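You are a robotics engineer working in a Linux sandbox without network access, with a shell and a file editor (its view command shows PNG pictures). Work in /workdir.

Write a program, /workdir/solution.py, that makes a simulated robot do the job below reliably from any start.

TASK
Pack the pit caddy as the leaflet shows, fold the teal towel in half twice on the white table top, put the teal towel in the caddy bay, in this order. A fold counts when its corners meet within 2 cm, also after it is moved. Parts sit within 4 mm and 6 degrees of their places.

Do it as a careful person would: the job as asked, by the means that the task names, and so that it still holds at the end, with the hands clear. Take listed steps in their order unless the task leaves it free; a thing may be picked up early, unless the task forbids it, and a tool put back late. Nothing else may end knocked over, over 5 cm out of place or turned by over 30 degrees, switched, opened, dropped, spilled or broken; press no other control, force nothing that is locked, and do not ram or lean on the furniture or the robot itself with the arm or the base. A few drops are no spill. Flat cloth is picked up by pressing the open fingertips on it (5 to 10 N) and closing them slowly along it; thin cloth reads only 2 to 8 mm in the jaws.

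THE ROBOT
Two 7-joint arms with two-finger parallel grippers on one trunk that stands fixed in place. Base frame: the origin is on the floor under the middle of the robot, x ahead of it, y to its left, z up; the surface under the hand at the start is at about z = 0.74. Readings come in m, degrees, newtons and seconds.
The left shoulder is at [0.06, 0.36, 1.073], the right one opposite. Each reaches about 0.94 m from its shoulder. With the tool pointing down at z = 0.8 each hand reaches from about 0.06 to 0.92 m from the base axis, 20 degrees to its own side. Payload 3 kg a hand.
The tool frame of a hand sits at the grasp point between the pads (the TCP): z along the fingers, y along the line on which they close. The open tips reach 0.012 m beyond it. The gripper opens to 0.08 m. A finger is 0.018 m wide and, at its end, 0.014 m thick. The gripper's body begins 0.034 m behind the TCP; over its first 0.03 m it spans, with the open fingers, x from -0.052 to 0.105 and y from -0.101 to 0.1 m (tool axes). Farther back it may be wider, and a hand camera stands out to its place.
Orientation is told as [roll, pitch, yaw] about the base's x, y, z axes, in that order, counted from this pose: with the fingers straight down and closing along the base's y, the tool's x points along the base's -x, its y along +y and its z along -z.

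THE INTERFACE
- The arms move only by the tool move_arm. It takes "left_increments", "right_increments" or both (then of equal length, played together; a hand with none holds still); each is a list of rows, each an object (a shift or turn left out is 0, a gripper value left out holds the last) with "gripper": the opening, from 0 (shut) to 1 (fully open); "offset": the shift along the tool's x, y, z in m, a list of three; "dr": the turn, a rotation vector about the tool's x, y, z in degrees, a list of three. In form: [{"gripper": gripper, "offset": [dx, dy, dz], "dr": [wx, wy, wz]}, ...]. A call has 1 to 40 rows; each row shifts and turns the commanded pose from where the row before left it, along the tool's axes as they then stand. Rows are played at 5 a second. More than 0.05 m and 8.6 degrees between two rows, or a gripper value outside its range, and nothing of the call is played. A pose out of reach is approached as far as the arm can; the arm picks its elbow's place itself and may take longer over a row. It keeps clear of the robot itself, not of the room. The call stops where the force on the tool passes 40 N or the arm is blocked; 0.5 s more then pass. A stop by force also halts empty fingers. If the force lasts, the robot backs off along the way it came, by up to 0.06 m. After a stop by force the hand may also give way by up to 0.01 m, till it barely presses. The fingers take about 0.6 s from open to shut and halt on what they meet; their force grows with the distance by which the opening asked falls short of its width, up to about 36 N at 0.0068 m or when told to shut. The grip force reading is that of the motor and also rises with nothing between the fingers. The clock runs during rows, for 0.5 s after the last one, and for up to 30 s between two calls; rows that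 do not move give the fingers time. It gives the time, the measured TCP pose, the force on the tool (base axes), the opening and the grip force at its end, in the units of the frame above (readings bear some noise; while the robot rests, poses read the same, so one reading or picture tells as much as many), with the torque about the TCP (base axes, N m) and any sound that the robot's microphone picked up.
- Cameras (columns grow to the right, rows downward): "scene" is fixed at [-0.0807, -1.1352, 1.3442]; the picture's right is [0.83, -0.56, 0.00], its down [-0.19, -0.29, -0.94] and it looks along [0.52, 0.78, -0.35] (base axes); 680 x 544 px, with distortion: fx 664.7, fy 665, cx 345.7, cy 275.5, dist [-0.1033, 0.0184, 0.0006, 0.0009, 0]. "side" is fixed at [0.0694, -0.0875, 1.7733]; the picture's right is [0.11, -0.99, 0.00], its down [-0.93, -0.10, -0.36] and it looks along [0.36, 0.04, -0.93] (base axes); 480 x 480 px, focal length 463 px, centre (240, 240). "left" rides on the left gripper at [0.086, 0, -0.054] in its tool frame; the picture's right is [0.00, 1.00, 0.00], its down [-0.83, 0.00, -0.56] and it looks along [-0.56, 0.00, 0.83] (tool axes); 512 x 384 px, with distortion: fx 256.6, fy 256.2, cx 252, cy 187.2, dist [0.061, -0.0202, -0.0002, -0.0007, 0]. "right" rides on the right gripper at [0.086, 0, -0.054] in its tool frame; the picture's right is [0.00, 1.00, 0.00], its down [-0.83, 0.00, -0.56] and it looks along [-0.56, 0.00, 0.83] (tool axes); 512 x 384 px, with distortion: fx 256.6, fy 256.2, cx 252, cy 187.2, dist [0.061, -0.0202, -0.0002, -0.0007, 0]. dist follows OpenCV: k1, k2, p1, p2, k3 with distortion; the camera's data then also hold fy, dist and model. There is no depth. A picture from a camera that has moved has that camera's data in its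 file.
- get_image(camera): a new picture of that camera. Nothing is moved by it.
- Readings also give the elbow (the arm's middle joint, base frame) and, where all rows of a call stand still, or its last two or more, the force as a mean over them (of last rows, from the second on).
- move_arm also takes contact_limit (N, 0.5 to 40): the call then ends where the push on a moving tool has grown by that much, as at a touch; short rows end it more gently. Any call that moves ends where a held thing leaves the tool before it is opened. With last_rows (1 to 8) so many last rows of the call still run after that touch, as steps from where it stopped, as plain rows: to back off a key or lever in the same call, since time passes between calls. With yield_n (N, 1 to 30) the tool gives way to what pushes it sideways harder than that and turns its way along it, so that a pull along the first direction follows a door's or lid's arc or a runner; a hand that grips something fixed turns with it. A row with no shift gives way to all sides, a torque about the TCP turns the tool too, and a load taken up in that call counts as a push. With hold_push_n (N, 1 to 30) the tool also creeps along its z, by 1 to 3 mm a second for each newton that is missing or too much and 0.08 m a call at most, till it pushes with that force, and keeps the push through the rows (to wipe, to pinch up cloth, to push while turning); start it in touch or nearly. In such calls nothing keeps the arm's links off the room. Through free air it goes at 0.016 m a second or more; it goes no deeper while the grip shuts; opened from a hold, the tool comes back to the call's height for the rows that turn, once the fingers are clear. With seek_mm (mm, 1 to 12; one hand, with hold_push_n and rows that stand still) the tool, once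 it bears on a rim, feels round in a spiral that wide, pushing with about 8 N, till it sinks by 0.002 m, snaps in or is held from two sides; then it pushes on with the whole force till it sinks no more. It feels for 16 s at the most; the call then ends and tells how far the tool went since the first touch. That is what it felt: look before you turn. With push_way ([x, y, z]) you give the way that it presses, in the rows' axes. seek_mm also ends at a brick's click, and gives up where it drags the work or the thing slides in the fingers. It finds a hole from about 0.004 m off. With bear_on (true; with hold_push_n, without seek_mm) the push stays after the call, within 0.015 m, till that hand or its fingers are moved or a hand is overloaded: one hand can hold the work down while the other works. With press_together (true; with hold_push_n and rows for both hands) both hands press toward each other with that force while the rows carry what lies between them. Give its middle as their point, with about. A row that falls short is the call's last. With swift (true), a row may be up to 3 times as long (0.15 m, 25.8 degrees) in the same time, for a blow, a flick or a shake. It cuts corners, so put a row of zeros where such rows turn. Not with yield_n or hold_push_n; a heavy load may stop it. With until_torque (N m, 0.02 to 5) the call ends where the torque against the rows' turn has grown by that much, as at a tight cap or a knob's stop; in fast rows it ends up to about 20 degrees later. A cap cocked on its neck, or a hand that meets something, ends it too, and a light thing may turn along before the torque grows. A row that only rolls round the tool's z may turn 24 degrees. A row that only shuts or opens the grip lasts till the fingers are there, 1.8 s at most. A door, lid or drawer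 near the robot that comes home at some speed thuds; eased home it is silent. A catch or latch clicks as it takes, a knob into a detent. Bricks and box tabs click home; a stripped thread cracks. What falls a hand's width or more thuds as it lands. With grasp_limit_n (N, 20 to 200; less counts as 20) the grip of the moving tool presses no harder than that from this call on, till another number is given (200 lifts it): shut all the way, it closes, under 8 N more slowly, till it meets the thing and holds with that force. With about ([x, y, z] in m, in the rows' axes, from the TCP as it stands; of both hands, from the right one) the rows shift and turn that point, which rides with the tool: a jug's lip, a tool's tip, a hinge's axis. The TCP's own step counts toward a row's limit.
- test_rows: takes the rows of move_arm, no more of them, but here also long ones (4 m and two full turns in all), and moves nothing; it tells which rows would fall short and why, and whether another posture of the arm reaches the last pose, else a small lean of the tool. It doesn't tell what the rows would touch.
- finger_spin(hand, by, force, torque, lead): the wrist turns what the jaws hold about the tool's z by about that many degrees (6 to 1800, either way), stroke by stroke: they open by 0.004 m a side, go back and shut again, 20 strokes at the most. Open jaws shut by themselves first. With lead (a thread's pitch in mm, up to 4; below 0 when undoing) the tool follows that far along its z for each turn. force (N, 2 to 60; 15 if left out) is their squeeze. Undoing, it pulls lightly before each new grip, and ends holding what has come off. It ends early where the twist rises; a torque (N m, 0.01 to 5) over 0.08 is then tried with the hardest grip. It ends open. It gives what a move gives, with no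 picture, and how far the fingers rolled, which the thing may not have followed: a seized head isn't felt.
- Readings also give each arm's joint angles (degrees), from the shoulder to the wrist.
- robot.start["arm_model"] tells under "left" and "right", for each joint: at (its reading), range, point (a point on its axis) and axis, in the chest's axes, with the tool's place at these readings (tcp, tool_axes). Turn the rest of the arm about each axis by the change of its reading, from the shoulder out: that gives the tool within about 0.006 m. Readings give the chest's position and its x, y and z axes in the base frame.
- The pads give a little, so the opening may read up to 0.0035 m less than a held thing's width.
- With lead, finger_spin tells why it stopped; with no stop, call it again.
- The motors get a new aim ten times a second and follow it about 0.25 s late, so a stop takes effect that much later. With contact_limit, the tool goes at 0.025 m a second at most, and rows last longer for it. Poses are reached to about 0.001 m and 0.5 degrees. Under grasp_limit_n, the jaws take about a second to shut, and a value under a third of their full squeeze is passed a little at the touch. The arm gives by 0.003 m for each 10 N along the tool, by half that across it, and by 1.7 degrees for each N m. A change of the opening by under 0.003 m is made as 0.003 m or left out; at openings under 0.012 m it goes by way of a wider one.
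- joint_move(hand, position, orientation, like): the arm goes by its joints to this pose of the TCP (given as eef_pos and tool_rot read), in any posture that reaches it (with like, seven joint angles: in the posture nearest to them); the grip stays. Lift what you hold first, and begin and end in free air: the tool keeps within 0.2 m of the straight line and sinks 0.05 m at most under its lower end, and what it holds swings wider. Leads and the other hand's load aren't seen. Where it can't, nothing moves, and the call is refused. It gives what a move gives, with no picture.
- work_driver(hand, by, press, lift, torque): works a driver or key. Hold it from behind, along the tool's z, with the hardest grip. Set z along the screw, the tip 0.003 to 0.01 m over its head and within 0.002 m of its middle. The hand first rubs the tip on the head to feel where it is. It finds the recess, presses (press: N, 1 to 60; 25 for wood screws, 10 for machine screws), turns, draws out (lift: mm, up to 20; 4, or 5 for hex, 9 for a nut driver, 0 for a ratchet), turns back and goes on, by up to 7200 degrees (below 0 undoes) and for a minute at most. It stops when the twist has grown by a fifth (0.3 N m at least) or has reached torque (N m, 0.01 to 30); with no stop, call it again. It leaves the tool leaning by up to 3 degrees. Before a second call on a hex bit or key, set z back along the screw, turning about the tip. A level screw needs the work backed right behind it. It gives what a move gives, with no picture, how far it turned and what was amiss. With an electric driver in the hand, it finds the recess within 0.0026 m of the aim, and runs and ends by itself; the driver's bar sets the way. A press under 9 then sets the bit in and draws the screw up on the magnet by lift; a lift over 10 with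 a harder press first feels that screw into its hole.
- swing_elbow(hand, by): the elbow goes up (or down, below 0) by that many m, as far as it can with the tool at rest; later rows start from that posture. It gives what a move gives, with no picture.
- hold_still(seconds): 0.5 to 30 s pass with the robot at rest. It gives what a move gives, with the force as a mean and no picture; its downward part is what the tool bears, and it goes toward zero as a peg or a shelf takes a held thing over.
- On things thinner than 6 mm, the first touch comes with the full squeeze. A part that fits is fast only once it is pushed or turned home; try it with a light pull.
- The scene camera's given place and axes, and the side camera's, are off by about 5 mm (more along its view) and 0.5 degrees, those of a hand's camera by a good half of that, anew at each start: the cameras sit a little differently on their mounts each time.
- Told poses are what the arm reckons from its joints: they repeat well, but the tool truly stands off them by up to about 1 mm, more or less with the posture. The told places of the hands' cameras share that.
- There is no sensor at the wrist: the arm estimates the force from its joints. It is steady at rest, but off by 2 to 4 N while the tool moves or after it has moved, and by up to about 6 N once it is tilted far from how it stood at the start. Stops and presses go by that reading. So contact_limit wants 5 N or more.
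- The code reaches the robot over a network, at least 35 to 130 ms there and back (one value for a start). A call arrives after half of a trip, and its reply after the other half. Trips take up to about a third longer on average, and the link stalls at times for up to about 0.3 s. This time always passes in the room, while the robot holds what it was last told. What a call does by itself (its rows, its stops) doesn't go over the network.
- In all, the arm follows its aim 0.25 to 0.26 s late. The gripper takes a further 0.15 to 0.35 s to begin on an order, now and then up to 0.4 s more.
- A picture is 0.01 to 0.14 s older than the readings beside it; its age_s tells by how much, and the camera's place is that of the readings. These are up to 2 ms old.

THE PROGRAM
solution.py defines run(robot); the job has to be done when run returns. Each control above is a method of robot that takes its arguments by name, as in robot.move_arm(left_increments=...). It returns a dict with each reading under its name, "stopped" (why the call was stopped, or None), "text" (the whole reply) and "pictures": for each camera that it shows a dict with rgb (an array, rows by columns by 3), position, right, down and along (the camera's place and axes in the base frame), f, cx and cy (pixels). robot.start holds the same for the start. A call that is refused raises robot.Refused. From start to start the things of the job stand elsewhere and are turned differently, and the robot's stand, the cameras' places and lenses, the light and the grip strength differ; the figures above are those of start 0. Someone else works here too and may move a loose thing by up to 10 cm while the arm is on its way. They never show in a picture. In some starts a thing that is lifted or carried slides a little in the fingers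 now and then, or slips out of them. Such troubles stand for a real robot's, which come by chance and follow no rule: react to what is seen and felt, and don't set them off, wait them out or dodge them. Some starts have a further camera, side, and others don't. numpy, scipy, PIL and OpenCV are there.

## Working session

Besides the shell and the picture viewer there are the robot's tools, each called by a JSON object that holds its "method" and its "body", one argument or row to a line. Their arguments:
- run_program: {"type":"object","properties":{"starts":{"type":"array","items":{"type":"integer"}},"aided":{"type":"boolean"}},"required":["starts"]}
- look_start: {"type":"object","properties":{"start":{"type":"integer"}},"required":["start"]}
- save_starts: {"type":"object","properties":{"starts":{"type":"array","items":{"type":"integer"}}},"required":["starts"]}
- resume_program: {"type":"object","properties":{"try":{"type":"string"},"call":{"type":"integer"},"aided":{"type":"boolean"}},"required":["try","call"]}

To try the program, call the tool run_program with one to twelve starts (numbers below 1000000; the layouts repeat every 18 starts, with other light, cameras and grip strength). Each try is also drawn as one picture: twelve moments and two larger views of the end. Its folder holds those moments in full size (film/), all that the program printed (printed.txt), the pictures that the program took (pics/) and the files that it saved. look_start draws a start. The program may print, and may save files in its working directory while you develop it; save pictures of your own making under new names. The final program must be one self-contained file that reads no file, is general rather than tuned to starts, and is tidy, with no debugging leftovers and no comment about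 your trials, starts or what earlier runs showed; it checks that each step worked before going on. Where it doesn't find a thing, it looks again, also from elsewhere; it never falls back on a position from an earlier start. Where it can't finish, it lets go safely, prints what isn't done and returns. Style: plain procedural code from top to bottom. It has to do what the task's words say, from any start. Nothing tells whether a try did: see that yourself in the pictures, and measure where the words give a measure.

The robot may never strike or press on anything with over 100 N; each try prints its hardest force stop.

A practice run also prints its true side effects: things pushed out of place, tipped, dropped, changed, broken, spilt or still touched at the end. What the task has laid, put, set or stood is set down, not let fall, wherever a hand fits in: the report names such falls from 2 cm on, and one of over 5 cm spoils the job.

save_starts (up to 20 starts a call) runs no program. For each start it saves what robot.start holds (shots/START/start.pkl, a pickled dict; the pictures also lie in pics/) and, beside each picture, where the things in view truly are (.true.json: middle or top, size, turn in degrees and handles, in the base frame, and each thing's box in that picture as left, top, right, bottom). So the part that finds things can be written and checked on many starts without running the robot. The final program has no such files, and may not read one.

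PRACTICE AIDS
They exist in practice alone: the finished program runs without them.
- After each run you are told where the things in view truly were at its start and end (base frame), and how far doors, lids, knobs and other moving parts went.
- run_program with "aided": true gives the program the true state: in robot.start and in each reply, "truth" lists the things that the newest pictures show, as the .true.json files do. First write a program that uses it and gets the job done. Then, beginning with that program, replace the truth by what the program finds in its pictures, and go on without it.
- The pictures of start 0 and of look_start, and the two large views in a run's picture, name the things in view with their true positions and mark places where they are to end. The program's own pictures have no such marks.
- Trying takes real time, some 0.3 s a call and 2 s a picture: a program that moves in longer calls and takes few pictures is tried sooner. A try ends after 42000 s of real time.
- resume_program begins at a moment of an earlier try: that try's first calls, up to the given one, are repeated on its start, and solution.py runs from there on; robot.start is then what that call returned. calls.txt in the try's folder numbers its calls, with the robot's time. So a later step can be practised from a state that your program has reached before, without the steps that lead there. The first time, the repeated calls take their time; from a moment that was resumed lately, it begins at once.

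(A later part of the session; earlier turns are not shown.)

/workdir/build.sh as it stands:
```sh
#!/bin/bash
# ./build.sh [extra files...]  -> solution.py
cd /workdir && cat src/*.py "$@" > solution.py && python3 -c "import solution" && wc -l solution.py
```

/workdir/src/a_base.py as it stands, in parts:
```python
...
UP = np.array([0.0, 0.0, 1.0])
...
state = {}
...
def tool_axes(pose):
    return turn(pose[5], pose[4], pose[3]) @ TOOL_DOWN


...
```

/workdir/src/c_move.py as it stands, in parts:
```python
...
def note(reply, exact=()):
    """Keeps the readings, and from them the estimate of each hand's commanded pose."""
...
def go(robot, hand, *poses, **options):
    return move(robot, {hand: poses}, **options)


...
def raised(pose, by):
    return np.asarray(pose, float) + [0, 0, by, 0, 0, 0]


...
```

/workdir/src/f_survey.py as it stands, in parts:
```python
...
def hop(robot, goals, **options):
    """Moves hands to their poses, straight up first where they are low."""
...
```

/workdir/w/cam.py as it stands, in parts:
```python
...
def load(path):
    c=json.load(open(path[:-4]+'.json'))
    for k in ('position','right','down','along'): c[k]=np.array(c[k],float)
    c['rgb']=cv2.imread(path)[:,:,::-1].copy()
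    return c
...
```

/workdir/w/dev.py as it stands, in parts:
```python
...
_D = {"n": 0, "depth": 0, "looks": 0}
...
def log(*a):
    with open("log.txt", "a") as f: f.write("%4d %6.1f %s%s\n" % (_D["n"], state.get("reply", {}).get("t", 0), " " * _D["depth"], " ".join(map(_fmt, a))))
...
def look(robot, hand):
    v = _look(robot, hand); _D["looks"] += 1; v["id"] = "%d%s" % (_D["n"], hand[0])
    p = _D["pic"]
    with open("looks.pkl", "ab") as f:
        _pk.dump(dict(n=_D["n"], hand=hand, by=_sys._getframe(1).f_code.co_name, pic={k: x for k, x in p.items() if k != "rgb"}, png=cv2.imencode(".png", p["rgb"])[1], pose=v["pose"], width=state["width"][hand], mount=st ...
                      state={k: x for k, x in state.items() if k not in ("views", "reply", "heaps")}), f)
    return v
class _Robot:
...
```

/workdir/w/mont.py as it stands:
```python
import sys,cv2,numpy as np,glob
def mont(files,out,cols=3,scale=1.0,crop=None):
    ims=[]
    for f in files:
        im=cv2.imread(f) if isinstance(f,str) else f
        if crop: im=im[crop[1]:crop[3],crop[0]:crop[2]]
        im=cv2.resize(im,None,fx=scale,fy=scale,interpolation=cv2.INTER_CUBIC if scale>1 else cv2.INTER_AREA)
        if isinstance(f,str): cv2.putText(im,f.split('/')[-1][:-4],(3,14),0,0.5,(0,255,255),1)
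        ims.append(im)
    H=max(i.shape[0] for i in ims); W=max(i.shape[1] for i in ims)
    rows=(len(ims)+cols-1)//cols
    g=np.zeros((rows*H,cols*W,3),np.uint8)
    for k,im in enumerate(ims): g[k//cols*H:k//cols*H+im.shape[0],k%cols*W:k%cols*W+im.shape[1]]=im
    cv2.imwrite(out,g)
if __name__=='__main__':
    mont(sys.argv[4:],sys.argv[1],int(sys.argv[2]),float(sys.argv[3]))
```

{"method": "run_program", "body": {
  "starts": [0,1,2,3,4,15],
  "aided": true
}}

```text
start 0: the program ran to its end; ended at 339 s after 257 calls; force stops 0; side effects: none; picture: runs/009_start0/film.png
truly, at the start (base frame, m): white dish wheel middle [0.401, -0.104, 0.752], turned -163.0 degrees; white dish wheel middle [0.381, -0.009, 0.752], turned -73.0 degrees; white dish wheel middle [0.522, -0.069, 0.752], turned 60.0 degrees; white dish wheel middle [0.614, -0.023, 0.752], turned -75.0 degrees; red oil bottle middle [0.305, -0.12, 0.784], turned 99.0 degrees; yellow oil bottle middle [0.663, 0.083, 0.784], turned 179.0 degrees; green oil bottle middle [0.4, -0.232, 0.784], turned -148.0 degrees; purple oil bottle middle [0.53, -0.155, 0.784], turned -168.0 degrees; short race pack middle [0.52, -0.224, 0.788], turned -136.0 degrees; short race pack middle [0.629, -0.112, 0.788], turned -123.0 degrees; teal towel middle [0.697, -0.257, 0.759], its own corners [[0.663, -0.213, 0.744], [0.61, -0.301, 0.741], [0.785, -0.3, 0.741], [0.756, -0.135, 0.741]], 24% lying open; white table top top [0.6, -0.25, 0.74], turned -90.0 degrees; caddy bay top [0.408, 0.18, 0.744], turned -90.0 degrees; leaflet middle [0.795, 0.13, 0.873], turned -88.0 degrees; pit caddy middle [0.46, 0.18, 0.799], turned -90.0 degrees; yellow club t-shirt middle [0.475, -0.608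, 0.776], its own corners (two of the hem, then the upper outer ends) [[0.396, -0.607, 0.742], [0.468, -0.597, 0.742], [0.522, -0.7, 0.741], [0.42, -0.525, 0.741]], the middle of its top edge [0.556, -0.62, 0.745], 19% lying open
truly, at the end (base frame, m): white dish wheel middle [0.554, 0.269, 0.831], turned 177.0 degrees; white dish wheel middle [0.554, 0.268, 0.756], turned -114.0 degrees; white dish wheel middle [0.553, 0.269, 0.806], turned -73.0 degrees; white dish wheel middle [0.554, 0.268, 0.781], turned 116.0 degrees; red oil bottle middle [0.528, 0.209, 0.788], turned 39.0 degrees; yellow oil bottle middle [0.58, 0.209, 0.788], turned 119.0 degrees; green oil bottle middle [0.528, 0.079, 0.788], turned -116.0 degrees; purple oil bottle middle [0.58, 0.079, 0.788], turned 163.0 degrees; short race pack middle [0.554, 0.122, 0.792], turned 90.0 degrees; short race pack middle [0.554, 0.165, 0.792], turned -90.0 degrees; teal towel middle [0.697, -0.257, 0.759], its own corners [[0.663, -0.213, 0.744], [0.61, -0.301, 0.741], [0.785, -0.3, 0.741], [0.756, -0.135, 0.741]], 24% lying open; white table top top [0.6, -0.25, 0.74], turned -90.0 degrees; caddy bay top [0.408, 0.18, 0.744], turned -90.0 degrees; yellow club t-shirt middle [0.475, -0.608, 0.776], its own corners (two of the hem, then the upper outer ends) [[0.396, -0.607, 0.742], [0.468, -0.597, 0.742], [0.522, -0.7, 0.741], [0.42, -0.525, 0.741]], the middle of its top edge [0.556, -0.62, 0.745], 19% lying open; pit caddy middle [0.46, 0.18, 0.799], turned -90.0 degrees
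calls 257 looks 76 filled 10

start 1: the program ran to its end; ended at 398 s after 317 calls; force stops 0; side effects: none; picture: runs/009_start1/film.png
truly, at the start (base frame, m): white dish wheel middle [0.515, -0.218, 0.752], turned -180.0 degrees; white dish wheel middle [0.469, -0.124, 0.752], turned 89.0 degrees; white dish wheel middle [0.521, -0.01, 0.752], turned -90.0 degrees; white dish wheel middle [0.652, -0.022, 0.752], turned -81.0 degrees; red oil bottle middle [0.382, -0.054, 0.784], turned -61.0 degrees; yellow oil bottle middle [0.382, -0.173, 0.784], turned -147.0 degrees; green oil bottle middle [0.448, 0.004, 0.784], turned -86.0 degrees; purple oil bottle middle [0.561, -0.125, 0.784], turned -164.0 degrees; short race pack middle [0.573, -0.072, 0.788], turned -86.0 degrees; short race pack middle [0.631, -0.129, 0.788], turned -75.0 degrees; teal towel middle [0.695, -0.261, 0.761], its own corners [[0.682, -0.237, 0.748], [0.612, -0.302, 0.741], [0.818, -0.304, 0.741], [0.729, -0.178, 0.741]], 24% lying open; white table top top [0.6, -0.25, 0.74], turned -90.0 degrees; caddy bay top [0.408, 0.18, 0.744], turned -90.0 degrees; leaflet middle [0.811, 0.11, 0.873], turned -89.0 degrees; pit caddy middle [0.46, 0.18, 0.799], turned -90.0 degrees; yellow club t-shirt middle [0.475, -0.608, 0.776], its own corners (two of the hem, then the upper outer ends) [[0.396, -0.608, 0.742], [0.467, -0.597, 0.742], [0.522, -0.7, 0.741], [0.42, -0.525, 0.741]], the middle of its top edge [0.556, -0.62, 0.745], 19% lying open
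truly, at the end (base frame, m): white dish wheel middle [0.553, 0.268, 0.756], turned -80.0 degrees; white dish wheel middle [0.554, 0.268, 0.806], turned -90.0 degrees; white dish wheel middle [0.553, 0.268, 0.781], turned -49.0 degrees; white dish wheel middle [0.554, 0.268, 0.831], turned -110.0 degrees; red oil bottle middle [0.527, 0.208, 0.788], turned -131.0 degrees; yellow oil bottle middle [0.58, 0.208, 0.788], turned 154.0 degrees; green oil bottle middle [0.527, 0.078, 0.788], turned -56.0 degrees; purple oil bottle middle [0.58, 0.078, 0.788], turned 165.0 degrees; short race pack middle [0.554, 0.164, 0.792], turned -90.0 degrees; short race pack middle [0.554, 0.122, 0.792], turned -90.0 degrees; teal towel middle [0.695, -0.261, 0.761], its own corners [[0.682, -0.237, 0.748], [0.612, -0.302, 0.741], [0.818, -0.304, 0.741], [0.729, -0.178, 0.741]], 24% lying open; white table top top [0.6, -0.25, 0.74], turned -90.0 degrees; caddy bay top [0.408, 0.18, 0.744], turned -90.0 degrees; yellow club t-shirt middle [0.475, -0.608, 0.776], its own corners (two of the hem, then the upper outer ends) [[0.396, -0.608, 0.742], [0.467, -0.597, 0.742], [0.522, -0.7, 0.741], [0.42, -0.525, 0.741]], the middle of its top edge [0.556, -0.62, 0.745], 19% lying open; pit caddy middle [0.46, 0.18, 0.799], turned -90.0 degrees
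calls 317 looks 88 filled 10

start 2: the program ran to its end; ended at 380 s after 289 calls; force stops 0; side effects: none; picture: runs/009_start2/film.png
truly, at the start (base frame, m): white dish wheel middle [0.253, -0.037, 0.752], turned -6.0 degrees; white dish wheel middle [0.348, 0.006, 0.752], turned -29.0 degrees; white dish wheel middle [0.458, 0.005, 0.752], turned -83.0 degrees; white dish wheel middle [0.624, -0.046, 0.752], turned -88.0 degrees; red oil bottle middle [0.318, -0.192, 0.784], turned 82.0 degrees; yellow oil bottle middle [0.515, -0.079, 0.784], turned -96.0 degrees; green oil bottle middle [0.353, -0.1, 0.784], turned -170.0 degrees; purple oil bottle middle [0.503, -0.134, 0.784], turned -153.0 degrees; short race pack middle [0.44, -0.071, 0.788], turned -86.0 degrees; short race pack middle [0.593, -0.113, 0.788], turned -96.0 degrees; teal towel middle [0.676, -0.183, 0.762], its own corners [[0.639, -0.149, 0.741], [0.561, -0.23, 0.743], [0.774, -0.243, 0.741], [0.74, -0.051, 0.741]], 28% lying open; white table top top [0.55, -0.2, 0.74], turned -90.0 degrees; caddy bay top [0.358, 0.23, 0.744], turned -90.0 degrees; leaflet middle [0.717, 0.21, 0.873], turned -90.0 degrees; pit caddy middle [0.41, 0.23, 0.799], turned -90.0 degrees; yellow club t-shirt middle [0.425, -0.558, 0.776], its own corners (two of the hem, then the upper outer ends) [[0.346, -0.558, 0.742], [0.417, -0.547, 0.742], [0.472, -0.65, 0.741], [0.37, -0.475, 0.741]], the middle of its top edge [0.506, -0.57, 0.745], 19% lying open
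truly, at the end (base frame, m): white dish wheel middle [0.503, 0.318, 0.806], turned 127.0 degrees; white dish wheel middle [0.504, 0.318, 0.781], turned 152.0 degrees; white dish wheel middle [0.503, 0.318, 0.756], turned 128.0 degrees; white dish wheel middle [0.503, 0.318, 0.831], turned 62.0 degrees; red oil bottle middle [0.478, 0.258, 0.788], turned 30.0 degrees; yellow oil bottle middle [0.53, 0.259, 0.788], turned -156.0 degrees; green oil bottle middle [0.478, 0.128, 0.788], turned -139.0 degrees; purple oil bottle middle [0.53, 0.128, 0.788], turned -132.0 degrees; short race pack middle [0.504, 0.172, 0.792], turned -90.0 degrees; short race pack middle [0.504, 0.214, 0.792], turned -90.0 degrees; teal towel middle [0.676, -0.182, 0.761], its own corners [[0.639, -0.148, 0.741], [0.561, -0.229, 0.743], [0.774, -0.243, 0.741], [0.74, -0.051, 0.741]], 28% lying open; white table top top [0.55, -0.2, 0.74], turned -90.0 degrees; caddy bay top [0.358, 0.23, 0.744], turned -90.0 degrees; yellow club t-shirt middle [0.425, -0.558, 0.776], its own corners (two of the hem, then the upper outer ends) [[0.346, -0.558, 0.742], [0.417, -0.547, 0.742], [0.472, -0.65, 0.741], [0.37, -0.475, 0.741]], the middle of its top edge [0.506, -0.57, 0.745], 19% lying open; pit caddy middle [0.41, 0.23, 0.799], turned -90.0 degrees; leaflet middle [0.717, 0.21, 0.873], turned -90.0 degrees
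calls 289 looks 82 filled 10

start 3: the program ran to its end; ended at 559 s after 443 calls; force stops 0; side effects: none; picture: runs/009_start3/film.png
truly, at the start (base frame, m): white dish wheel middle [0.324, 0.259, 0.752], turned 71.0 degrees; white dish wheel middle [0.341, 0.036, 0.752], turned -105.0 degrees; white dish wheel middle [0.495, 0.265, 0.752], turned -89.0 degrees; white dish wheel middle [0.536, 0.076, 0.752], turned 88.0 degrees; red oil bottle middle [0.393, 0.187, 0.784], turned -41.0 degrees; yellow oil bottle middle [0.658, 0.223, 0.784], turned -70.0 degrees; green oil bottle middle [0.428, 0.277, 0.784], turned 68.0 degrees; purple oil bottle middle [0.583, 0.223, 0.784], turned -142.0 degrees; short race pack middle [0.647, 0.335, 0.788], turned -14.0 degrees; short race pack middle [0.46, 0.141, 0.788], turned -29.0 degrees; teal towel middle [0.721, 0.013, 0.76], its own corners [[0.698, 0.044, 0.741], [0.654, -0.048, 0.741], [0.838, -0.044, 0.741], [0.827, 0.133, 0.741]], 29% lying open; white table top top [0.6, 0.05, 0.74], turned -90.0 degrees; caddy bay top [0.408, 0.48, 0.744], turned -90.0 degrees; pit caddy middle [0.46, 0.48, 0.799], turned -90.0 degrees; leaflet middle [0.802, 0.409, 0.873], turned -86.0 degrees; yellow club t-shirt middle [0.475, -0.308, 0.776], its own corners (two of the hem, then the upper outer ends) [[0.396, -0.308, 0.742], [0.467, -0.297, 0.742], [0.522, -0.4, 0.741], [0.42, -0.225, 0.741]], the middle of its top edge [0.556, -0.32, 0.745], 19% lying open
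truly, at the end (base frame, m): white dish wheel middle [0.552, 0.569, 0.806], turned 54.0 degrees; white dish wheel middle [0.363, 0.085, 0.769], turned -17.0 degrees; white dish wheel middle [0.553, 0.568, 0.781], turned -118.0 degrees; white dish wheel middle [0.553, 0.568, 0.756], turned -2.0 degrees; red oil bottle middle [0.488, -0.012, 0.784], turned -40.0 degrees; yellow oil bottle middle [0.658, 0.223, 0.784], turned -70.0 degrees; green oil bottle middle [0.428, 0.277, 0.784], turned 68.0 degrees; purple oil bottle middle [0.583, 0.223, 0.784], turned -142.0 degrees; short race pack middle [0.647, 0.335, 0.788], turned -14.0 degrees; short race pack middle [0.488, 0.136, 0.788], turned 0.0 degrees; teal towel middle [0.721, 0.013, 0.76], its own corners [[0.698, 0.044, 0.741], [0.654, -0.048, 0.741], [0.838, -0.044, 0.741], [0.827, 0.133, 0.741]], 29% lying open; white table top top [0.6, 0.05, 0.74], turned -90.0 degrees; caddy bay top [0.407, 0.48, 0.744], turned -90.0 degrees; folded yellow club t-shirt middle [0.455, -0.585, 0.771], turned -89.0 degrees; folded yellow club t-shirt middle [0.465, -0.581, 0.75], turned -91.0 degrees; pit caddy middle [0.459, 0.48, 0.799], turned -90.0 degrees
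Not done: a dark wheel could not be packed
calls 443 looks 96 filled 3

start 4: the program ran to its end; ended at 468 s after 351 calls; force stops 0; side effects: none; picture: runs/009_start4/film.png
truly, at the start (base frame, m): white dish wheel middle [0.347, -0.02, 0.752], turned -97.0 degrees; white dish wheel middle [0.487, -0.239, 0.752], turned 129.0 degrees; white dish wheel middle [0.332, -0.153, 0.752], turned -160.0 degrees; white dish wheel middle [0.64, -0.014, 0.752], turned -97.0 degrees; red oil bottle middle [0.31, -0.278, 0.784], turned -51.0 degrees; yellow oil bottle middle [0.508, -0.072, 0.784], turned -110.0 degrees; green oil bottle middle [0.584, -0.165, 0.784], turned 45.0 degrees; purple oil bottle middle [0.422, -0.038, 0.784], turned -125.0 degrees; short race pack middle [0.51, -0.151, 0.788], turned -51.0 degrees; short race pack middle [0.611, -0.101, 0.788], turned -67.0 degrees; teal towel middle [0.688, -0.259, 0.761], its own corners [[0.653, -0.229, 0.745], [0.602, -0.322, 0.741], [0.797, -0.298, 0.741], [0.754, -0.135, 0.741]], 24% lying open; white table top top [0.6, -0.25, 0.74], turned -90.0 degrees; caddy bay top [0.408, 0.18, 0.744], turned -90.0 degrees; leaflet middle [0.795, 0.109, 0.873], turned -87.0 degrees; pit caddy middle [0.46, 0.18, 0.799], turned -90.0 degrees; yellow club t-shirt middle [0.475, -0.608, 0.776], its own corners (two of the hem, then the upper outer ends) [[0.396, -0.607, 0.742], [0.468, -0.597, 0.742], [0.522, -0.7, 0.741], [0.42, -0.525, 0.741]], the middle of its top edge [0.556, -0.62, 0.745], 19% lying open
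truly, at the end (base frame, m): white dish wheel middle [0.551, 0.269, 0.756], turned -47.0 degrees; white dish wheel middle [0.55, 0.269, 0.806], turned -50.0 degrees; white dish wheel middle [0.55, 0.269, 0.781], turned -150.0 degrees; white dish wheel middle [0.551, 0.269, 0.831], turned 74.0 degrees; red oil bottle middle [0.525, 0.209, 0.788], turned -109.0 degrees; yellow oil bottle middle [0.577, 0.209, 0.788], turned -165.0 degrees; green oil bottle middle [0.527, 0.079, 0.788], turned 78.0 degrees; purple oil bottle middle [0.578, 0.079, 0.788], turned -154.0 degrees; short race pack middle [0.552, 0.124, 0.792], turned -89.0 degrees; short race pack middle [0.552, 0.166, 0.792], turned -89.0 degrees; teal towel middle [0.688, -0.259, 0.761], its own corners [[0.653, -0.229, 0.745], [0.602, -0.322, 0.741], [0.797, -0.298, 0.741], [0.754, -0.135, 0.741]], 24% lying open; white table top top [0.6, -0.25, 0.74], turned -90.0 degrees; caddy bay top [0.405, 0.18, 0.744], turned -89.0 degrees; yellow club t-shirt middle [0.475, -0.608, 0.776], its own corners (two of the hem, then the upper outer ends) [[0.396, -0.607, 0.742], [0.468, -0.597, 0.742], [0.522, -0.7, 0.741], [0.42, -0.525, 0.741]], the middle of its top edge [0.556, -0.62, 0.745], 19% lying open; pit caddy middle [0.457, 0.18, 0.799], turned -89.0 degrees
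calls 351 looks 104 filled 10

start 15: the program ran to its end; ended at 426 s after 317 calls; force stops 0; side effects: none; picture: runs/009_start15/film.png
truly, at the start (base frame, m): white dish wheel middle [0.349, 0.021, 0.752], turned -68.0 degrees; white dish wheel middle [0.391, 0.105, 0.752], turned -88.0 degrees; white dish wheel middle [0.47, 0.091, 0.752], turned -99.0 degrees; white dish wheel middle [0.645, -0.02, 0.752], turned -128.0 degrees; red oil bottle middle [0.37, -0.055, 0.784], turned 104.0 degrees; yellow oil bottle middle [0.457, 0.021, 0.784], turned -141.0 degrees; green oil bottle middle [0.541, 0.007, 0.784], turned 154.0 degrees; purple oil bottle middle [0.434, -0.086, 0.784], turned 13.0 degrees; short race pack middle [0.393, -0.154, 0.788], turned 75.0 degrees; short race pack middle [0.547, -0.099, 0.788], turned -170.0 degrees; teal towel middle [0.71, -0.162, 0.762], its own corners [[0.676, -0.138, 0.741], [0.622, -0.22, 0.745], [0.807, -0.205, 0.741], [0.765, -0.031, 0.744]], 26% lying open; white table top top [0.6, -0.15, 0.74], turned -90.0 degrees; caddy bay top [0.408, 0.28, 0.744], turned -90.0 degrees; leaflet middle [0.732, 0.332, 0.873], turned -93.0 degrees; yellow club t-shirt middle [0.475, -0.508, 0.776], its own corners (two of the hem, then the upper outer ends) [[0.396, -0.507, 0.742], [0.468, -0.497, 0.742], [0.522, -0.6, 0.741], [0.42, -0.425, 0.741]], the middle of its top edge [0.556, -0.52, 0.745], 19% lying open; pit caddy middle [0.46, 0.28, 0.799], turned -90.0 degrees
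truly, at the end (base frame, m): white dish wheel middle [0.553, 0.37, 0.756], turned 23.0 degrees; white dish wheel middle [0.553, 0.37, 0.781], turned -67.0 degrees; white dish wheel middle [0.553, 0.369, 0.806], turned -171.0 degrees; white dish wheel middle [0.553, 0.37, 0.831], turned 2.0 degrees; red oil bottle middle [0.528, 0.31, 0.788], turned 34.0 degrees; yellow oil bottle middle [0.579, 0.31, 0.788], turned 159.0 degrees; green oil bottle middle [0.528, 0.18, 0.788], turned 168.0 degrees; purple oil bottle middle [0.58, 0.18, 0.788], turned -17.0 degrees; short race pack middle [0.553, 0.224, 0.792], turned 90.0 degrees; short race pack middle [0.553, 0.266, 0.792], turned 90.0 degrees; teal towel middle [0.71, -0.162, 0.762], its own corners [[0.676, -0.138, 0.741], [0.622, -0.22, 0.745], [0.807, -0.205, 0.741], [0.765, -0.031, 0.744]], 26% lying open; white table top top [0.6, -0.15, 0.74], turned -90.0 degrees; caddy bay top [0.407, 0.281, 0.744], turned -90.0 degrees; yellow club t-shirt middle [0.475, -0.508, 0.776], its own corners (two of the hem, then the upper outer ends) [[0.396, -0.507, 0.742], [0.468, -0.497, 0.742], [0.522, -0.6, 0.741], [0.42, -0.425, 0.741]], the middle of its top edge [0.556, -0.52, 0.745], 19% lying open; pit caddy middle [0.459, 0.282, 0.799], turned -90.0 degrees; leaflet middle [0.732, 0.332, 0.873], turned -93.0 degrees
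calls 317 looks 90 filled 10
```

```bash
cd /workdir
grep -v "short:\|in_reach\|refit_caddy\|likeness\|set_jaws" runs/009_start3/log.txt | cut -c1-210 | sed -n 1,140p | awk 'NR>3' | grep -v "survey  ->" | tail -n +30 | head -90
```

```text
  49   62.1  plan_transfer -> None 
  49   62.1  plan_transfer -> None 
  51   62.1  plan_transfer -> [[  0.3443   0.0459   0.767    0.      38.     -30.0235], <dark wheel [552.  567.4 769. ] z[0. 0.] y30>, 0.16] 
  51   62.1  > pick_up  left <dark wheel [344.3  45.9 740. ] z[0. 0.] y-0 s0.99> [  0.3443   0.0459   0.767    0.      38.     -30.0235] 0.16
  53   65.2   nothing_moved -> True 
  56   67.4   move None [] [l, [0.3438 0.0455 0.7666], [0.  0.  0.3], 0.0759]
  60   74.1  pick_up -> <dark wheel [-16.8  -0.5  20.7] z[35.3 -0.2] y144 s0.99> 
  60   74.1  > insert  <dark wheel [-16.8  -0.5  20.7] z[35.3 -0.2] y144 s0.99> seat(dark wheel 0.029) <dark wheel [552.  567.4 769. ] z[0. 0.] y30> 0.16
  61   74.1   STOP stopped in row 6 (left hand): the held thing left the tool [heard: thud] [l, [0.4018 0.1916 0.8998], [-0.1  0.   0.8], 0.0369]
  61   75.7  insert -> [False, None] 
  61   75.7 fill_seat -> None cpu1.2
  61   75.7 > fill_seat  seat(dark wheel 0.029)
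  64   80.9  plan_transfer -> None 
  64   80.9  plan_transfer -> None 
  64   80.9  > shift  <dark wheel [494.3 264.5 740. ] z[0. 0.] y-0 s1.00>
  67   82.4   plan_transfer -> [[ 0.4943  0.2645  0.767   0.      0.     19.986 ], <dark wheel [488.6 -12.3 740. ] z[0. 0.] y-30 s1.00>, 0.16] 
  67   82.4   > pick_up  left <dark wheel [494.3 264.5 740. ] z[0. 0.] y-0 s1.00> [ 0.4943  0.2645  0.767   0.      0.     19.986 ] 0.16
  69   84.7    nothing_moved -> True 
  72   86.9    move None [] [l, [0.4956 0.2651 0.7666], [-0.2  0.5  0.2], 0.0759]
  76   93.6   pick_up -> <dark wheel [ 0.3 -0.5 26.7] z[-0.  -0.2] y-160 s1.00> 
  76   93.6   > set_down  left <dark wheel [ 0.3 -0.5 26.7] z[-0.  -0.2] y-160 s1.00> <dark wheel [488.6 -12.3 740. ] z[0. 0.] y-30 s1.00> 0.16
  78   96.6    check_grip view78l left <dark wheel [ 0.3 -0.5 26.7] z[-0.  -0.2] y-160 s1.00> -> <dark wheel [ 0.5 -0.5 26.6] z[-0.  -0.2] y-160 s1.00> 
  80   98.5    STOP stopped in row 1 (left hand): touch [] [l, [ 0.4889 -0.0109  0.7664], [0.2 0.9 0.3], 0.0567]
  83  104.7   set_down -> None 
  83  104.7  shift -> True 
  83  104.7 fill_seat -> None cpu2.6
  83  104.7 > fill_seat  seat(dark wheel 0.029)
  86  110.4  plan_transfer -> None 
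  88  110.4  plan_transfer -> [[ 0.4883 -0.0116  0.767   0.     38.     -0.0277], <dark wheel [552.6 567.  769. ] z[0. 0.] y0>, 0.16] 
  88  110.4  > pick_up  left <dark wheel [488.3 -11.6 740. ] z[0. 0.] y-0 s0.96> [ 0.4883 -0.0116  0.767   0.     38.     -0.0277] 0.16
  90  114.0   nothing_moved -> True 
  93  116.1   move None [] [l, [ 0.4885 -0.0121  0.7674], [ 0.2 -0.6  0.9], 0.0759]
  97  123.3  pick_up -> <dark wheel [-16.7  -0.6  21.8] z[35.   0.2] y-179 s0.96> 
  97  123.3  > insert  <dark wheel [-16.7  -0.6  21.8] z[35.   0.2] y-179 s0.96> seat(dark wheel 0.029) <dark wheel [552.6 567.  769. ] z[0. 0.] y0> 0.16
  99  127.3   check_grip view99l left <dark wheel [-16.7  -0.6  21.8] z[35.   0.2] y-179 s0.96> -> <dark wheel [-16.4  -0.6  21.2] z[35.   0.2] y-179 s0.96> 
 101  128.4   check_grip view101l left <dark wheel [-16.4  -0.6  21.2] z[35.   0.2] y-179 s0.96> -> <dark wheel [-16.9  -0.6  21.4] z[35.   0.2] y-179 s0.96> 
 103  129.4   STOP stopped in row 1 (left hand): touch [] [l, [0.5523 0.5681 0.8778], [-0.3 -1.1 -0.2], 0.057]
 104  130.9   move None [] [l, [0.553  0.5677 0.7963], [-1.9 -0.9  4.2], 0.057]
 105  134.8   SWING {hand:left,by:0.1} [0.3119, 0.4661, 1.252] [0.0671, -0.384, 1.399]
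 105  135.7  insert -> [True, <dark wheel [-16.9  -0.6  21.4] z[35.   0.2] y-179 s0.96>] 
 108  139.1  SWING {hand:left,by:0.1} [0.3041, 0.463, 1.264] [0.0671, -0.384, 1.399]
 110  141.2 fill_seat -> None cpu2.3
 110  141.2 > fill_seat  seat(dark wheel 0.054)
 113  146.9  plan_transfer -> None 
 113  146.9  > shift  <dark wheel [323.1 257.4 740. ] z[0. 0.] y-0 s1.00>
 116  148.2   plan_transfer -> [[  0.3231   0.2574   0.767    0.      20.     -10.0357], <dark wheel [488.5 -13.  740. ] z[0. 0.] y0 s1.00>, 0.16] 
 116  148.2   > pick_up  left <dark wheel [323.1 257.4 740. ] z[0. 0.] y-0 s1.00> [  0.3231   0.2574   0.767    0.      20.     -10.0357] 0.16
 118  151.6    nothing_moved -> True 
 121  154.6    move None [] [l, [0.323  0.2576 0.7671], [-0.8  0.6  0.5], 0.0759]
 125  161.4   pick_up -> <dark wheel [-9.9 -0.6 25.2] z[19.7  0.1] y170 s1.00> 
 125  161.4   > set_down  left <dark wheel [-9.9 -0.6 25.2] z[19.7  0.1] y170 s1.00> <dark wheel [488.5 -13.  740. ] z[0. 0.] y0 s1.00> 0.16
 127  163.8    check_grip view127l left <dark wheel [-9.9 -0.6 25.2] z[19.7  0.1] y170 s1.00> -> <dark wheel [-8.5 -0.6 29.5] z[20.4  0.1] y169 s1.00> 
 129  165.8    STOP stopped in row 1 (left hand): touch [] [l, [ 0.4912 -0.0126  0.7744], [-0.5 -0.1 -0.3], 0.0558]
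 132  171.3   set_down -> None 
 132  171.3  shift -> True 
 132  171.3 fill_seat -> None cpu2.0
 132  171.3 > fill_seat  seat(dark wheel 0.054)
 137  176.6  plan_transfer -> [[ 0.4903 -0.0129  0.767   0.     38.      9.9645], <dark wheel [552.4 567.3 794. ] z[0. 0.] y-10>, 0.16] 
 137  176.6  > pick_up  left <dark wheel [490.3 -12.9 740. ] z[0. 0.] y-0 s0.97> [ 0.4903 -0.0129  0.767   0.     38.      9.9645] 0.16
 139  180.2   nothing_moved -> True 
 142  183.2   move None [] [l, [ 0.4899 -0.0121  0.7667], [-0.4 -0.7  0.7], 0.0759]
 146  188.6   STOP stopped in row 3 (left hand): the held thing left the tool [] [l, [ 0.4907 -0.0126  0.8985], [ 0.6 -0.7 -0.2], 0.0036]
 146  190.0  pick_up -> <dark wheel [-16.8  -0.8  21. ] z[35.3  0.3] y-167 s0.97> 
 146  190.0  > insert  <dark wheel [-16.8  -0.8  21. ] z[35.3  0.3] y-167 s0.97> seat(dark wheel 0.054) <dark wheel [552.4 567.3 794. ] z[0. 0.] y-10> 0.16
 146  190.0  insert -> [False, None] 
 146  190.0 fill_seat -> None cpu1.8
 146  190.0 > fill_seat  seat(dark wheel 0.054)
 151  195.3  plan_transfer -> [[ 0.4932 -0.0155  0.767   0.     38.      9.9849], <dark wheel [552.4 567.8 794. ] z[0. 0.] y-10>, 0.16] 
 151  195.3  > pick_up  left <dark wheel [493.2 -15.5 740. ] z[0. 0.] y-0 s0.97> [ 0.4932 -0.0155  0.767   0.     38.      9.9849] 0.16
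 153  198.2   nothing_moved -> True 
 156  200.4   move None [] [l, [ 0.4927 -0.0155  0.767 ], [-0.3 -0.4  0.1], 0.0759]
 160  206.8  pick_up -> <dark wheel [-17.1  -0.8  21. ] z[35.3  0.4] y-167 s0.97> 
 160  206.8  > insert  <dark wheel [-17.1  -0.8  21. ] z[35.3  0.4] y-167 s0.97> seat(dark wheel 0.054) <dark wheel [552.4 567.8 794. ] z[0. 0.] y-10> 0.16
 162  210.6   check_grip view162l left <dark wheel [-17.1  -0.8  21. ] z[35.3  0.4] y-167 s0.97> -> <dark wheel [-17.   -0.8  21.1] z[35.3  0.4] y-167 s0.97> 
 164  211.6   check_grip view164l left <dark wheel [-17.   -0.8  21.1] z[35.3  0.4] y-167 s0.97> -> <dark wheel [-16.7  -0.8  21. ] z[35.3  0.4] y-167 s0.97> 
 166  212.6   STOP stopped in row 2 (left hand): touch [] [l, [0.5523 0.5684 0.821 ], [-0.5 -0.1  0.8], 0.0564]
 167  216.3   SWING {hand:left,by:0.1} [0.3019, 0.4661, 1.264] [0.067, -0.3839, 1.399]
 167  217.2  insert -> [True, <dark wheel [-16.7  -0.8  21. ] z[35.3  0.4] y-167 s0.97>] 
 170  219.6  SWING {hand:left,by:0.1} [0.294, 0.4619, 1.277] [0.067, -0.3839, 1.399]
 172  221.5 fill_seat -> None cpu2.1
 172  221.5 > fill_seat  seat(dark wheel 0.079)
 175  227.1  > shift  <dark wheel [359.4  71.2 769. ] z[16.3 54.9] y73 s0.92>
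 177  228.3   plan_transfer -> None 
 180  231.7   plan_transfer -> None 
 180  231.7  shift -> False cpu1.5
 180  231.7  > shift  <red bottle [392.9 185.8 740. ] z[0. 0.] y0 s0.68>
 183  234.7   plan_transfer -> [[0.3929 0.1858 0.8105 0.     0.     0.    ], <red bottle [488.4 -13.1 740. ] z[0. 0.] y0 s0.68>, 0.2035] 
 183  234.7   > pick_up  left <red bottle [392.9 185.8 740. ] z[0. 0.] y0 s0.68> [0.3929 0.1858 0.8105 0.     0.     0.    ] 0.2035
 185  239.5    nothing_moved -> True 
 188  241.3    move None [] [l, [0.3934 0.1861 0.8106], [-0.6  0.3 -0.7], 0.0354]
```

```bash
cd /workdir && tail -3 runs/009_start0/calls.txt | cut -c1-200; tail -2 runs/009_start1/calls.txt | cut -c1-200; ls runs/009_start0; python3 - <<'E'
import pickle
s=pickle.load(open('runs/009_start0/state.pkl','rb')); print(s.keys())
E
cat > w/exp.py <<'E'


# ---------------- experiment harness: resume from a packed state
def _packed_state(robot):
    import glob as _g
    best = None
    for f in sorted(_g.glob("/workdir/ckpt/*.pkl")):
        s = _pk.load(open(f, "rb"))
        if s["_id"] == CKPT: best = s
    state.update(best); state["aim"] = {}
    note(robot.start)
    _D["truth"] = robot.start.get("truth")
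def towel_truth():
    return [t for t in (_D.get("truth") or []) if "towel" in t["name"]]
def snap(robot, tag="", cams=("scene", "side")):
    for c in cams:
        try: r = robot.get_image(camera=c)
        except Exception as e: continue
        _D["snaps"] = _D.get("snaps", 0) + 1
        cv2.imwrite("s%02d_%s_%s.png" % (_D["snaps"], tag, c), r["pictures"][c]["rgb"][:, :, ::-1])
    t = towel_truth()
    log("TRUTH", tag, str(t[0])[22:] if t else None)
def run(robot):
    r = _Robot(robot)
    try:
        _packed_state(r); experiment(r)
    except Exception: log(_tb.format_exc()); print(_tb.format_exc()[-600:])
    _pk.dump({k: x for k, x in state.items() if k not in ("views", "reply")}, open("state.pkl", "wb"))
E
mkdir -p ckpt; python3 - <<'E'
import pickle
for k in (0,1,2,4,15):
    s=pickle.load(open(f'/workdir/runs/009_start{k}/state.pkl','rb')); s['_id']=k; pickle.dump(s,open(f'/workdir/ckpt/{k}.pkl','wb'))
E
cat > w/e1.py <<'E'
CKPT = 0
def experiment(robot):
    snap(robot, "a")
    for k, pose in enumerate([[0.62, -0.26, 1.05, 0, 34, 0], [0.62, -0.26, 0.92, 0, 34, 0], [0.55, -0.26, 0.92, 0, 10, 0], [0.68, -0.36, 0.92, 0, 15, 70], [0.68, -0.16, 0.92, 0, 15, -70]]):
        hop(robot, {"right": np.array(pose, float)})
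        v = look(robot, "right")
        cv2.imwrite("h%d.png" % k, v["raw"][:, :, ::-1])
E
./build.sh w/dev.py w/exp.py w/e1.py
```

```text
255 335.5 s move_arm
256 335.6 s get_image
257 339.1 s move_arm
316 394.1 s get_image
317 397.6 s move_arm
calls.txt
film
film.png
log.txt
looks.pkl
pics
printed.txt
solution.py
state.pkl
dict_keys(['aim', 'pose', 'width', 'mount', 'table', 'seats', 'parts', 'heaps', 'caddy', 'walls', 'leaflet'])
1355 solution.py
```

{"method": "resume_program", "body": {
  "try": "009_start0",
  "call": 257,
  "aided": true
}}

```text
start 0: the program ran to its end; ended at 355 s after 12 calls; force stops 0; side effects: none; picture: runs/010_start0/film.png
truly, at the start (base frame, m): white dish wheel middle [0.401, -0.104, 0.752], turned -163.0 degrees; white dish wheel middle [0.381, -0.009, 0.752], turned -73.0 degrees; white dish wheel middle [0.522, -0.069, 0.752], turned 60.0 degrees; white dish wheel middle [0.614, -0.023, 0.752], turned -75.0 degrees; red oil bottle middle [0.305, -0.12, 0.784], turned 99.0 degrees; yellow oil bottle middle [0.663, 0.083, 0.784], turned 179.0 degrees; green oil bottle middle [0.4, -0.232, 0.784], turned -148.0 degrees; purple oil bottle middle [0.53, -0.155, 0.784], turned -168.0 degrees; short race pack middle [0.52, -0.224, 0.788], turned -136.0 degrees; short race pack middle [0.629, -0.112, 0.788], turned -123.0 degrees; teal towel middle [0.697, -0.257, 0.759], its own corners [[0.663, -0.213, 0.744], [0.61, -0.301, 0.741], [0.785, -0.3, 0.741], [0.756, -0.135, 0.741]], 24% lying open; white table top top [0.6, -0.25, 0.74], turned -90.0 degrees; caddy bay top [0.408, 0.18, 0.744], turned -90.0 degrees; leaflet middle [0.795, 0.13, 0.873], turned -88.0 degrees; pit caddy middle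 [0.46, 0.18, 0.799], turned -90.0 degrees; yellow club t-shirt middle [0.475, -0.608, 0.776], its own corners (two of the hem, then the upper outer ends) [[0.396, -0.607, 0.742], [0.468, -0.597, 0.742], [0.522, -0.7, 0.741], [0.42, -0.525, 0.741]], the middle of its top edge [0.556, -0.62, 0.745], 19% lying open
truly, at the end (base frame, m): white dish wheel middle [0.554, 0.269, 0.831], turned 177.0 degrees; white dish wheel middle [0.554, 0.268, 0.756], turned -114.0 degrees; white dish wheel middle [0.553, 0.269, 0.806], turned -73.0 degrees; white dish wheel middle [0.554, 0.268, 0.781], turned 116.0 degrees; red oil bottle middle [0.528, 0.209, 0.788], turned 39.0 degrees; yellow oil bottle middle [0.58, 0.209, 0.788], turned 119.0 degrees; green oil bottle middle [0.528, 0.079, 0.788], turned -116.0 degrees; purple oil bottle middle [0.58, 0.079, 0.788], turned 163.0 degrees; short race pack middle [0.554, 0.122, 0.792], turned 90.0 degrees; short race pack middle [0.554, 0.165, 0.792], turned -90.0 degrees; teal towel middle [0.697, -0.257, 0.759], its own corners [[0.663, -0.213, 0.744], [0.61, -0.301, 0.741], [0.785, -0.3, 0.741], [0.756, -0.135, 0.741]], 24% lying open; white table top top [0.6, -0.25, 0.74], turned -90.0 degrees; caddy bay top [0.408, 0.18, 0.744], turned -90.0 degrees; leaflet middle [0.795, 0.13, 0.873], turned -88.0 degrees; pit caddy middle [0.46, 0.18, 0.799], turned -90.0 degrees
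```

```bash
cd /workdir && ls runs/010_start0 && cat runs/010_start0/log.txt | cut -c1-300 && cd runs/010_start0 && python3 ../../w/mont.py ../../w/a.png 3 1.0 h0.png h1.png h2.png h3.png h4.png s02_a_side.png
```

```text
calls.txt
film
film.png
h0.png
h1.png
h2.png
h3.png
h4.png
log.txt
looks.pkl
pics
printed.txt
s01_a_scene.png
s02_a_side.png
solution.py
state.pkl
   2  339.1 TRUTH a  'centre': [0.697, -0.257, 0.759], 'corners': [[0.599, -0.251, 0.768], [0.67, -0.337, 0.766], [0.801, -0.264, 0.751], [0.756, -0.135, 0.741]], 'top_z': 0.805, 'own_corners': [[0.663, -0.213, 0.744], [0.61, -0.301, 0.741], [0.785, -0.3, 0.741], [0.756, -0.135, 0.741]], 'lies_open'
```

View /workdir/w/a.png

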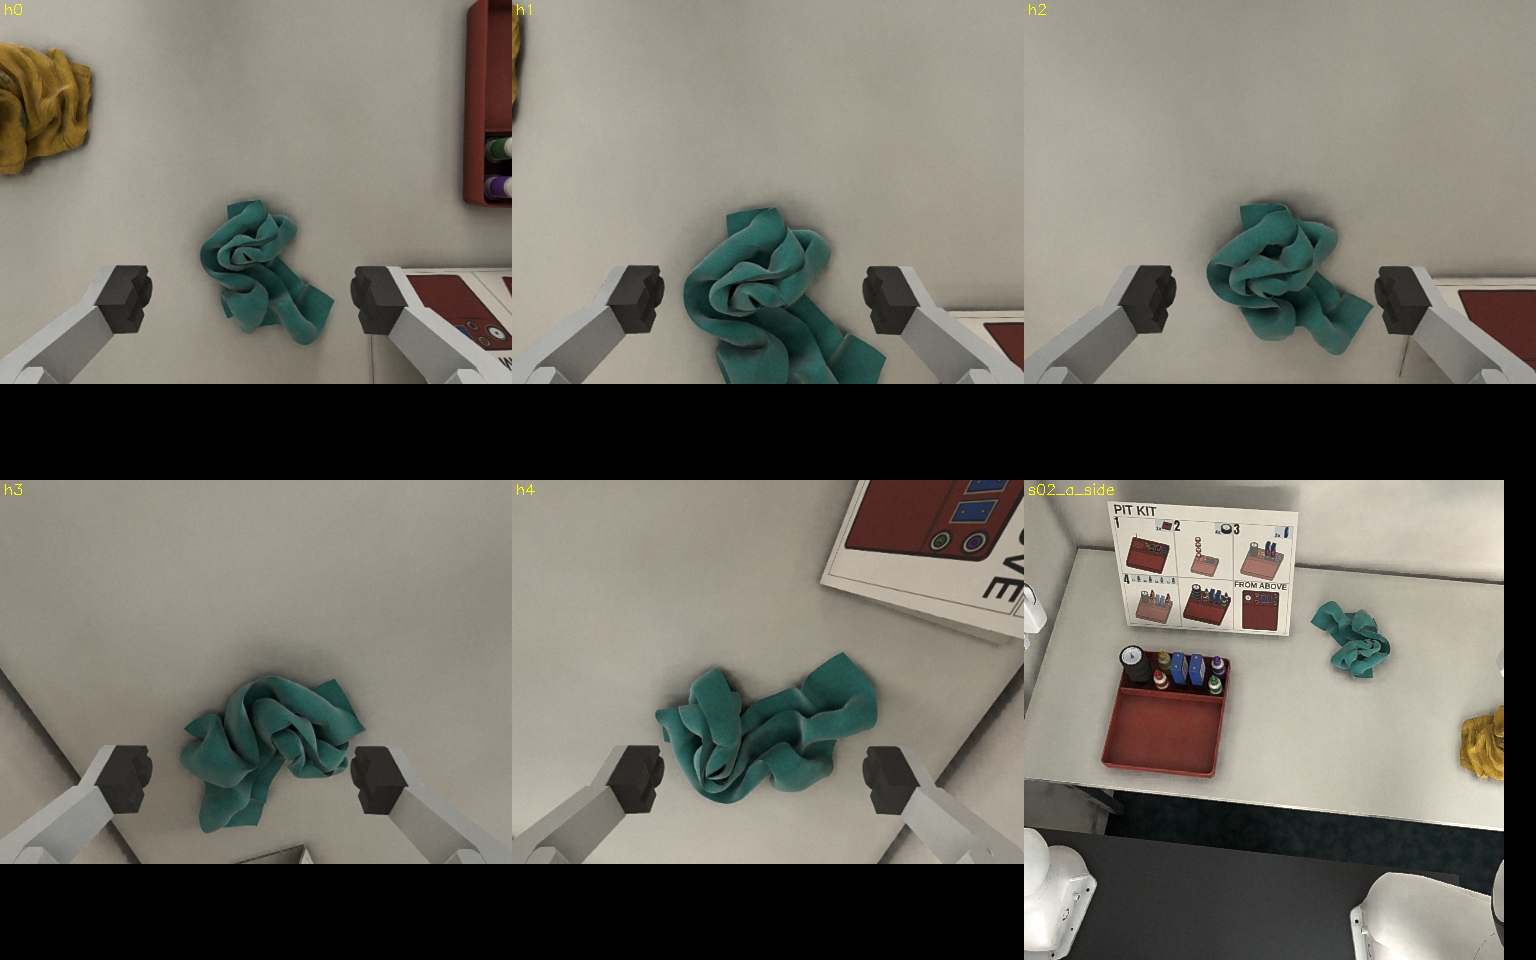

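```bash
cd /workdir && cat >> w/exp.py <<'E'
def tpinch(robot, hand, xy, yaw, opening=0.04, pitch=0, push=7, n=8):
    pose = np.array([xy[0], xy[1], 0.74 + 0.012, 0, pitch, yaw], float)
    hop(robot, {hand: raised(pose, 0.12)}, opening=opening)
    go(robot, hand, raised(pose, 0.012), step=0.03)
    rows = [{}] * 3 + [{"gripper": opening / 0.08 * (1 - (k + 1) / n)} for k in range(n)] + [{}] * 2
    r = robot.move_arm(**{hand + "_increments": rows}, hold_push_n=push, push_way=(tool_axes(pose).T @ -UP).tolist(), grasp_limit_n=200)
    note(r, exact=(hand,)); log(r["text"][:400].replace("\n", " | "))
def hsnap(robot, hand, tag):
    v = look(robot, hand); _D["snaps"] = _D.get("snaps", 0) + 1
    cv2.imwrite("s%02d_%s_%s.png" % (_D["snaps"], tag, hand), v["raw"][:, :, ::-1]); return v
E
cat > w/e1.py <<'E'
CKPT = 0
def experiment(robot):
    tpinch(robot, "right", [0.752, -0.155], 0, 0.03)
    hsnap(robot, "right", "pinched")
    p = state["aim"]["right"]
    go(robot, "right", raised(p, 0.06), step=0.02); hsnap(robot, "right", "up6"); snap(robot, "up6")
    log(state["width"]["right"])
    go(robot, "right", np.r_[0.65, -0.22, 1.0, 0, 0, 0], np.r_[0.55, -0.25, 1.28, 0, 0, 0], step=0.03)
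    note(robot.hold_still(seconds=1.5)); log(state["width"]["right"], state["reply"]["right_force"])
    hsnap(robot, "right", "up"); snap(robot, "up")
E
./build.sh w/dev.py w/exp.py w/e1.py
```

```text
1368 solution.py
```

{"method": "resume_program", "body": {
  "try": "009_start0",
  "call": 257,
  "aided": true
}}

```text
start 0: the program ran to its end; ended at 356 s after 13 calls; force stops 1, the hardest at 40 N; side effects: none; picture: runs/011_start0/film.png
truly, at the start (base frame, m): white dish wheel middle [0.401, -0.104, 0.752], turned -163.0 degrees; white dish wheel middle [0.381, -0.009, 0.752], turned -73.0 degrees; white dish wheel middle [0.522, -0.069, 0.752], turned 60.0 degrees; white dish wheel middle [0.614, -0.023, 0.752], turned -75.0 degrees; red oil bottle middle [0.305, -0.12, 0.784], turned 99.0 degrees; yellow oil bottle middle [0.663, 0.083, 0.784], turned 179.0 degrees; green oil bottle middle [0.4, -0.232, 0.784], turned -148.0 degrees; purple oil bottle middle [0.53, -0.155, 0.784], turned -168.0 degrees; short race pack middle [0.52, -0.224, 0.788], turned -136.0 degrees; short race pack middle [0.629, -0.112, 0.788], turned -123.0 degrees; teal towel middle [0.697, -0.257, 0.759], its own corners [[0.663, -0.213, 0.744], [0.61, -0.301, 0.741], [0.785, -0.3, 0.741], [0.756, -0.135, 0.741]], 24% lying open; white table top top [0.6, -0.25, 0.74], turned -90.0 degrees; caddy bay top [0.408, 0.18, 0.744], turned -90.0 degrees; leaflet middle [0.795, 0.13, 0.873], turned -88.0 degrees; pit caddy middle [0.46, 0.18, 0.799], turned -90.0 degrees; yellow club t-shirt middle [0.475, -0.608, 0.776], its own corners (two of the hem, then the upper outer ends) [[0.396, -0.607, 0.742], [0.468, -0.597, 0.742], [0.522, -0.7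, 0.741], [0.42, -0.525, 0.741]], the middle of its top edge [0.556, -0.62, 0.745], 19% lying open
truly, at the end (base frame, m): white dish wheel middle [0.554, 0.269, 0.831], turned 177.0 degrees; white dish wheel middle [0.554, 0.268, 0.756], turned -114.0 degrees; white dish wheel middle [0.553, 0.269, 0.806], turned -73.0 degrees; white dish wheel middle [0.554, 0.268, 0.781], turned 116.0 degrees; red oil bottle middle [0.528, 0.209, 0.788], turned 39.0 degrees; yellow oil bottle middle [0.58, 0.209, 0.788], turned 119.0 degrees; green oil bottle middle [0.528, 0.079, 0.788], turned -116.0 degrees; purple oil bottle middle [0.58, 0.079, 0.788], turned 163.0 degrees; short race pack middle [0.554, 0.122, 0.792], turned 90.0 degrees; short race pack middle [0.554, 0.165, 0.792], turned -90.0 degrees; teal towel middle [0.697, -0.257, 0.759], its own corners [[0.663, -0.213, 0.744], [0.61, -0.301, 0.741], [0.785, -0.3, 0.741], [0.756, -0.135, 0.741]], 24% lying open; white table top top [0.6, -0.25, 0.74], turned -90.0 degrees; caddy bay top [0.408, 0.18, 0.744], turned -90.0 degrees; pit caddy middle [0.46, 0.18, 0.799], turned -90.0 degrees
```

```bash
cd /workdir; cat > w/show.sh <<'E'
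#!/bin/bash
# show.sh [cols] [scale] [glob]: log + montage of the newest run
d=$(ls -d /workdir/runs/* | tail -1); cd $d; echo $d; cut -c1-${W:-420} log.txt | tail -${N:-40}
python3 /workdir/w/mont.py /workdir/w/a.png ${1:-3} ${2:-0.8} ${3:-s??_*.png}
E
chmod +x w/show.sh; w/show.sh 4 0.7
```

```text
/workdir/runs/011_start0
   2  343.5 STOP stopped in row 4 (right hand): the force on the tool passed its limit at 40 N (the reading [] [r, [ 0.7527 -0.1554  0.8206], [ 0.2 -1.6  0.7], 0.0301]
   3  344.8 move None [] [r, [ 0.7521 -0.1545  0.8081], [-1.4  0.4  2.9], 0]
   3  348.2 t: 348.2 | left_eef_pos: [0.4395, 0.4204, 1.0794] | left_tool_rot: [0.0, 19.9, -0.1] | left_force: [0.6, -3.0, -2.6] | left_mean force: [0.51, -3.03, -2.49] | left_torque: [0.23, 0.06, 0.09] | left_gripper_width: 0.0794 | left_gripper_force: 0.0 | left_joint angles: [-13.4, -16.4, 5.3, 132.6, -1.4, 83.4, -8.3] | left_elbow: [0.051, 0.3501, 1.3991] | right_eef_pos: [0.7521, -0.1545, 0.8081] | right_tool_ro
   8  349.8 TRUTH up6  'centre': [0.697, -0.257, 0.759], 'corners': [[0.599, -0.251, 0.768], [0.67, -0.337, 0.766], [0.801, -0.264, 0.751], [0.756, -0.135, 0.741]], 'top_z': 0.805, 'own_corners': [[0.663, -0.213, 0.744], [0.61, -0.301, 0.741], [0.785, -0.3, 0.741], [0.756, -0.135, 0.741]], 'lies_open': 0.24}
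   8  349.8 0
  10  356.0 0 [-1.2, -0.7, 0.5]
  13  356.0 TRUTH up  'centre': [0.697, -0.257, 0.759], 'corners': [[0.599, -0.251, 0.768], [0.67, -0.337, 0.766], [0.801, -0.264, 0.751], [0.756, -0.135, 0.741]], 'top_z': 0.805, 'own_corners': [[0.663, -0.213, 0.744], [0.61, -0.301, 0.741], [0.785, -0.3, 0.741], [0.756, -0.135, 0.741]], 'lies_open': 0.24}
```

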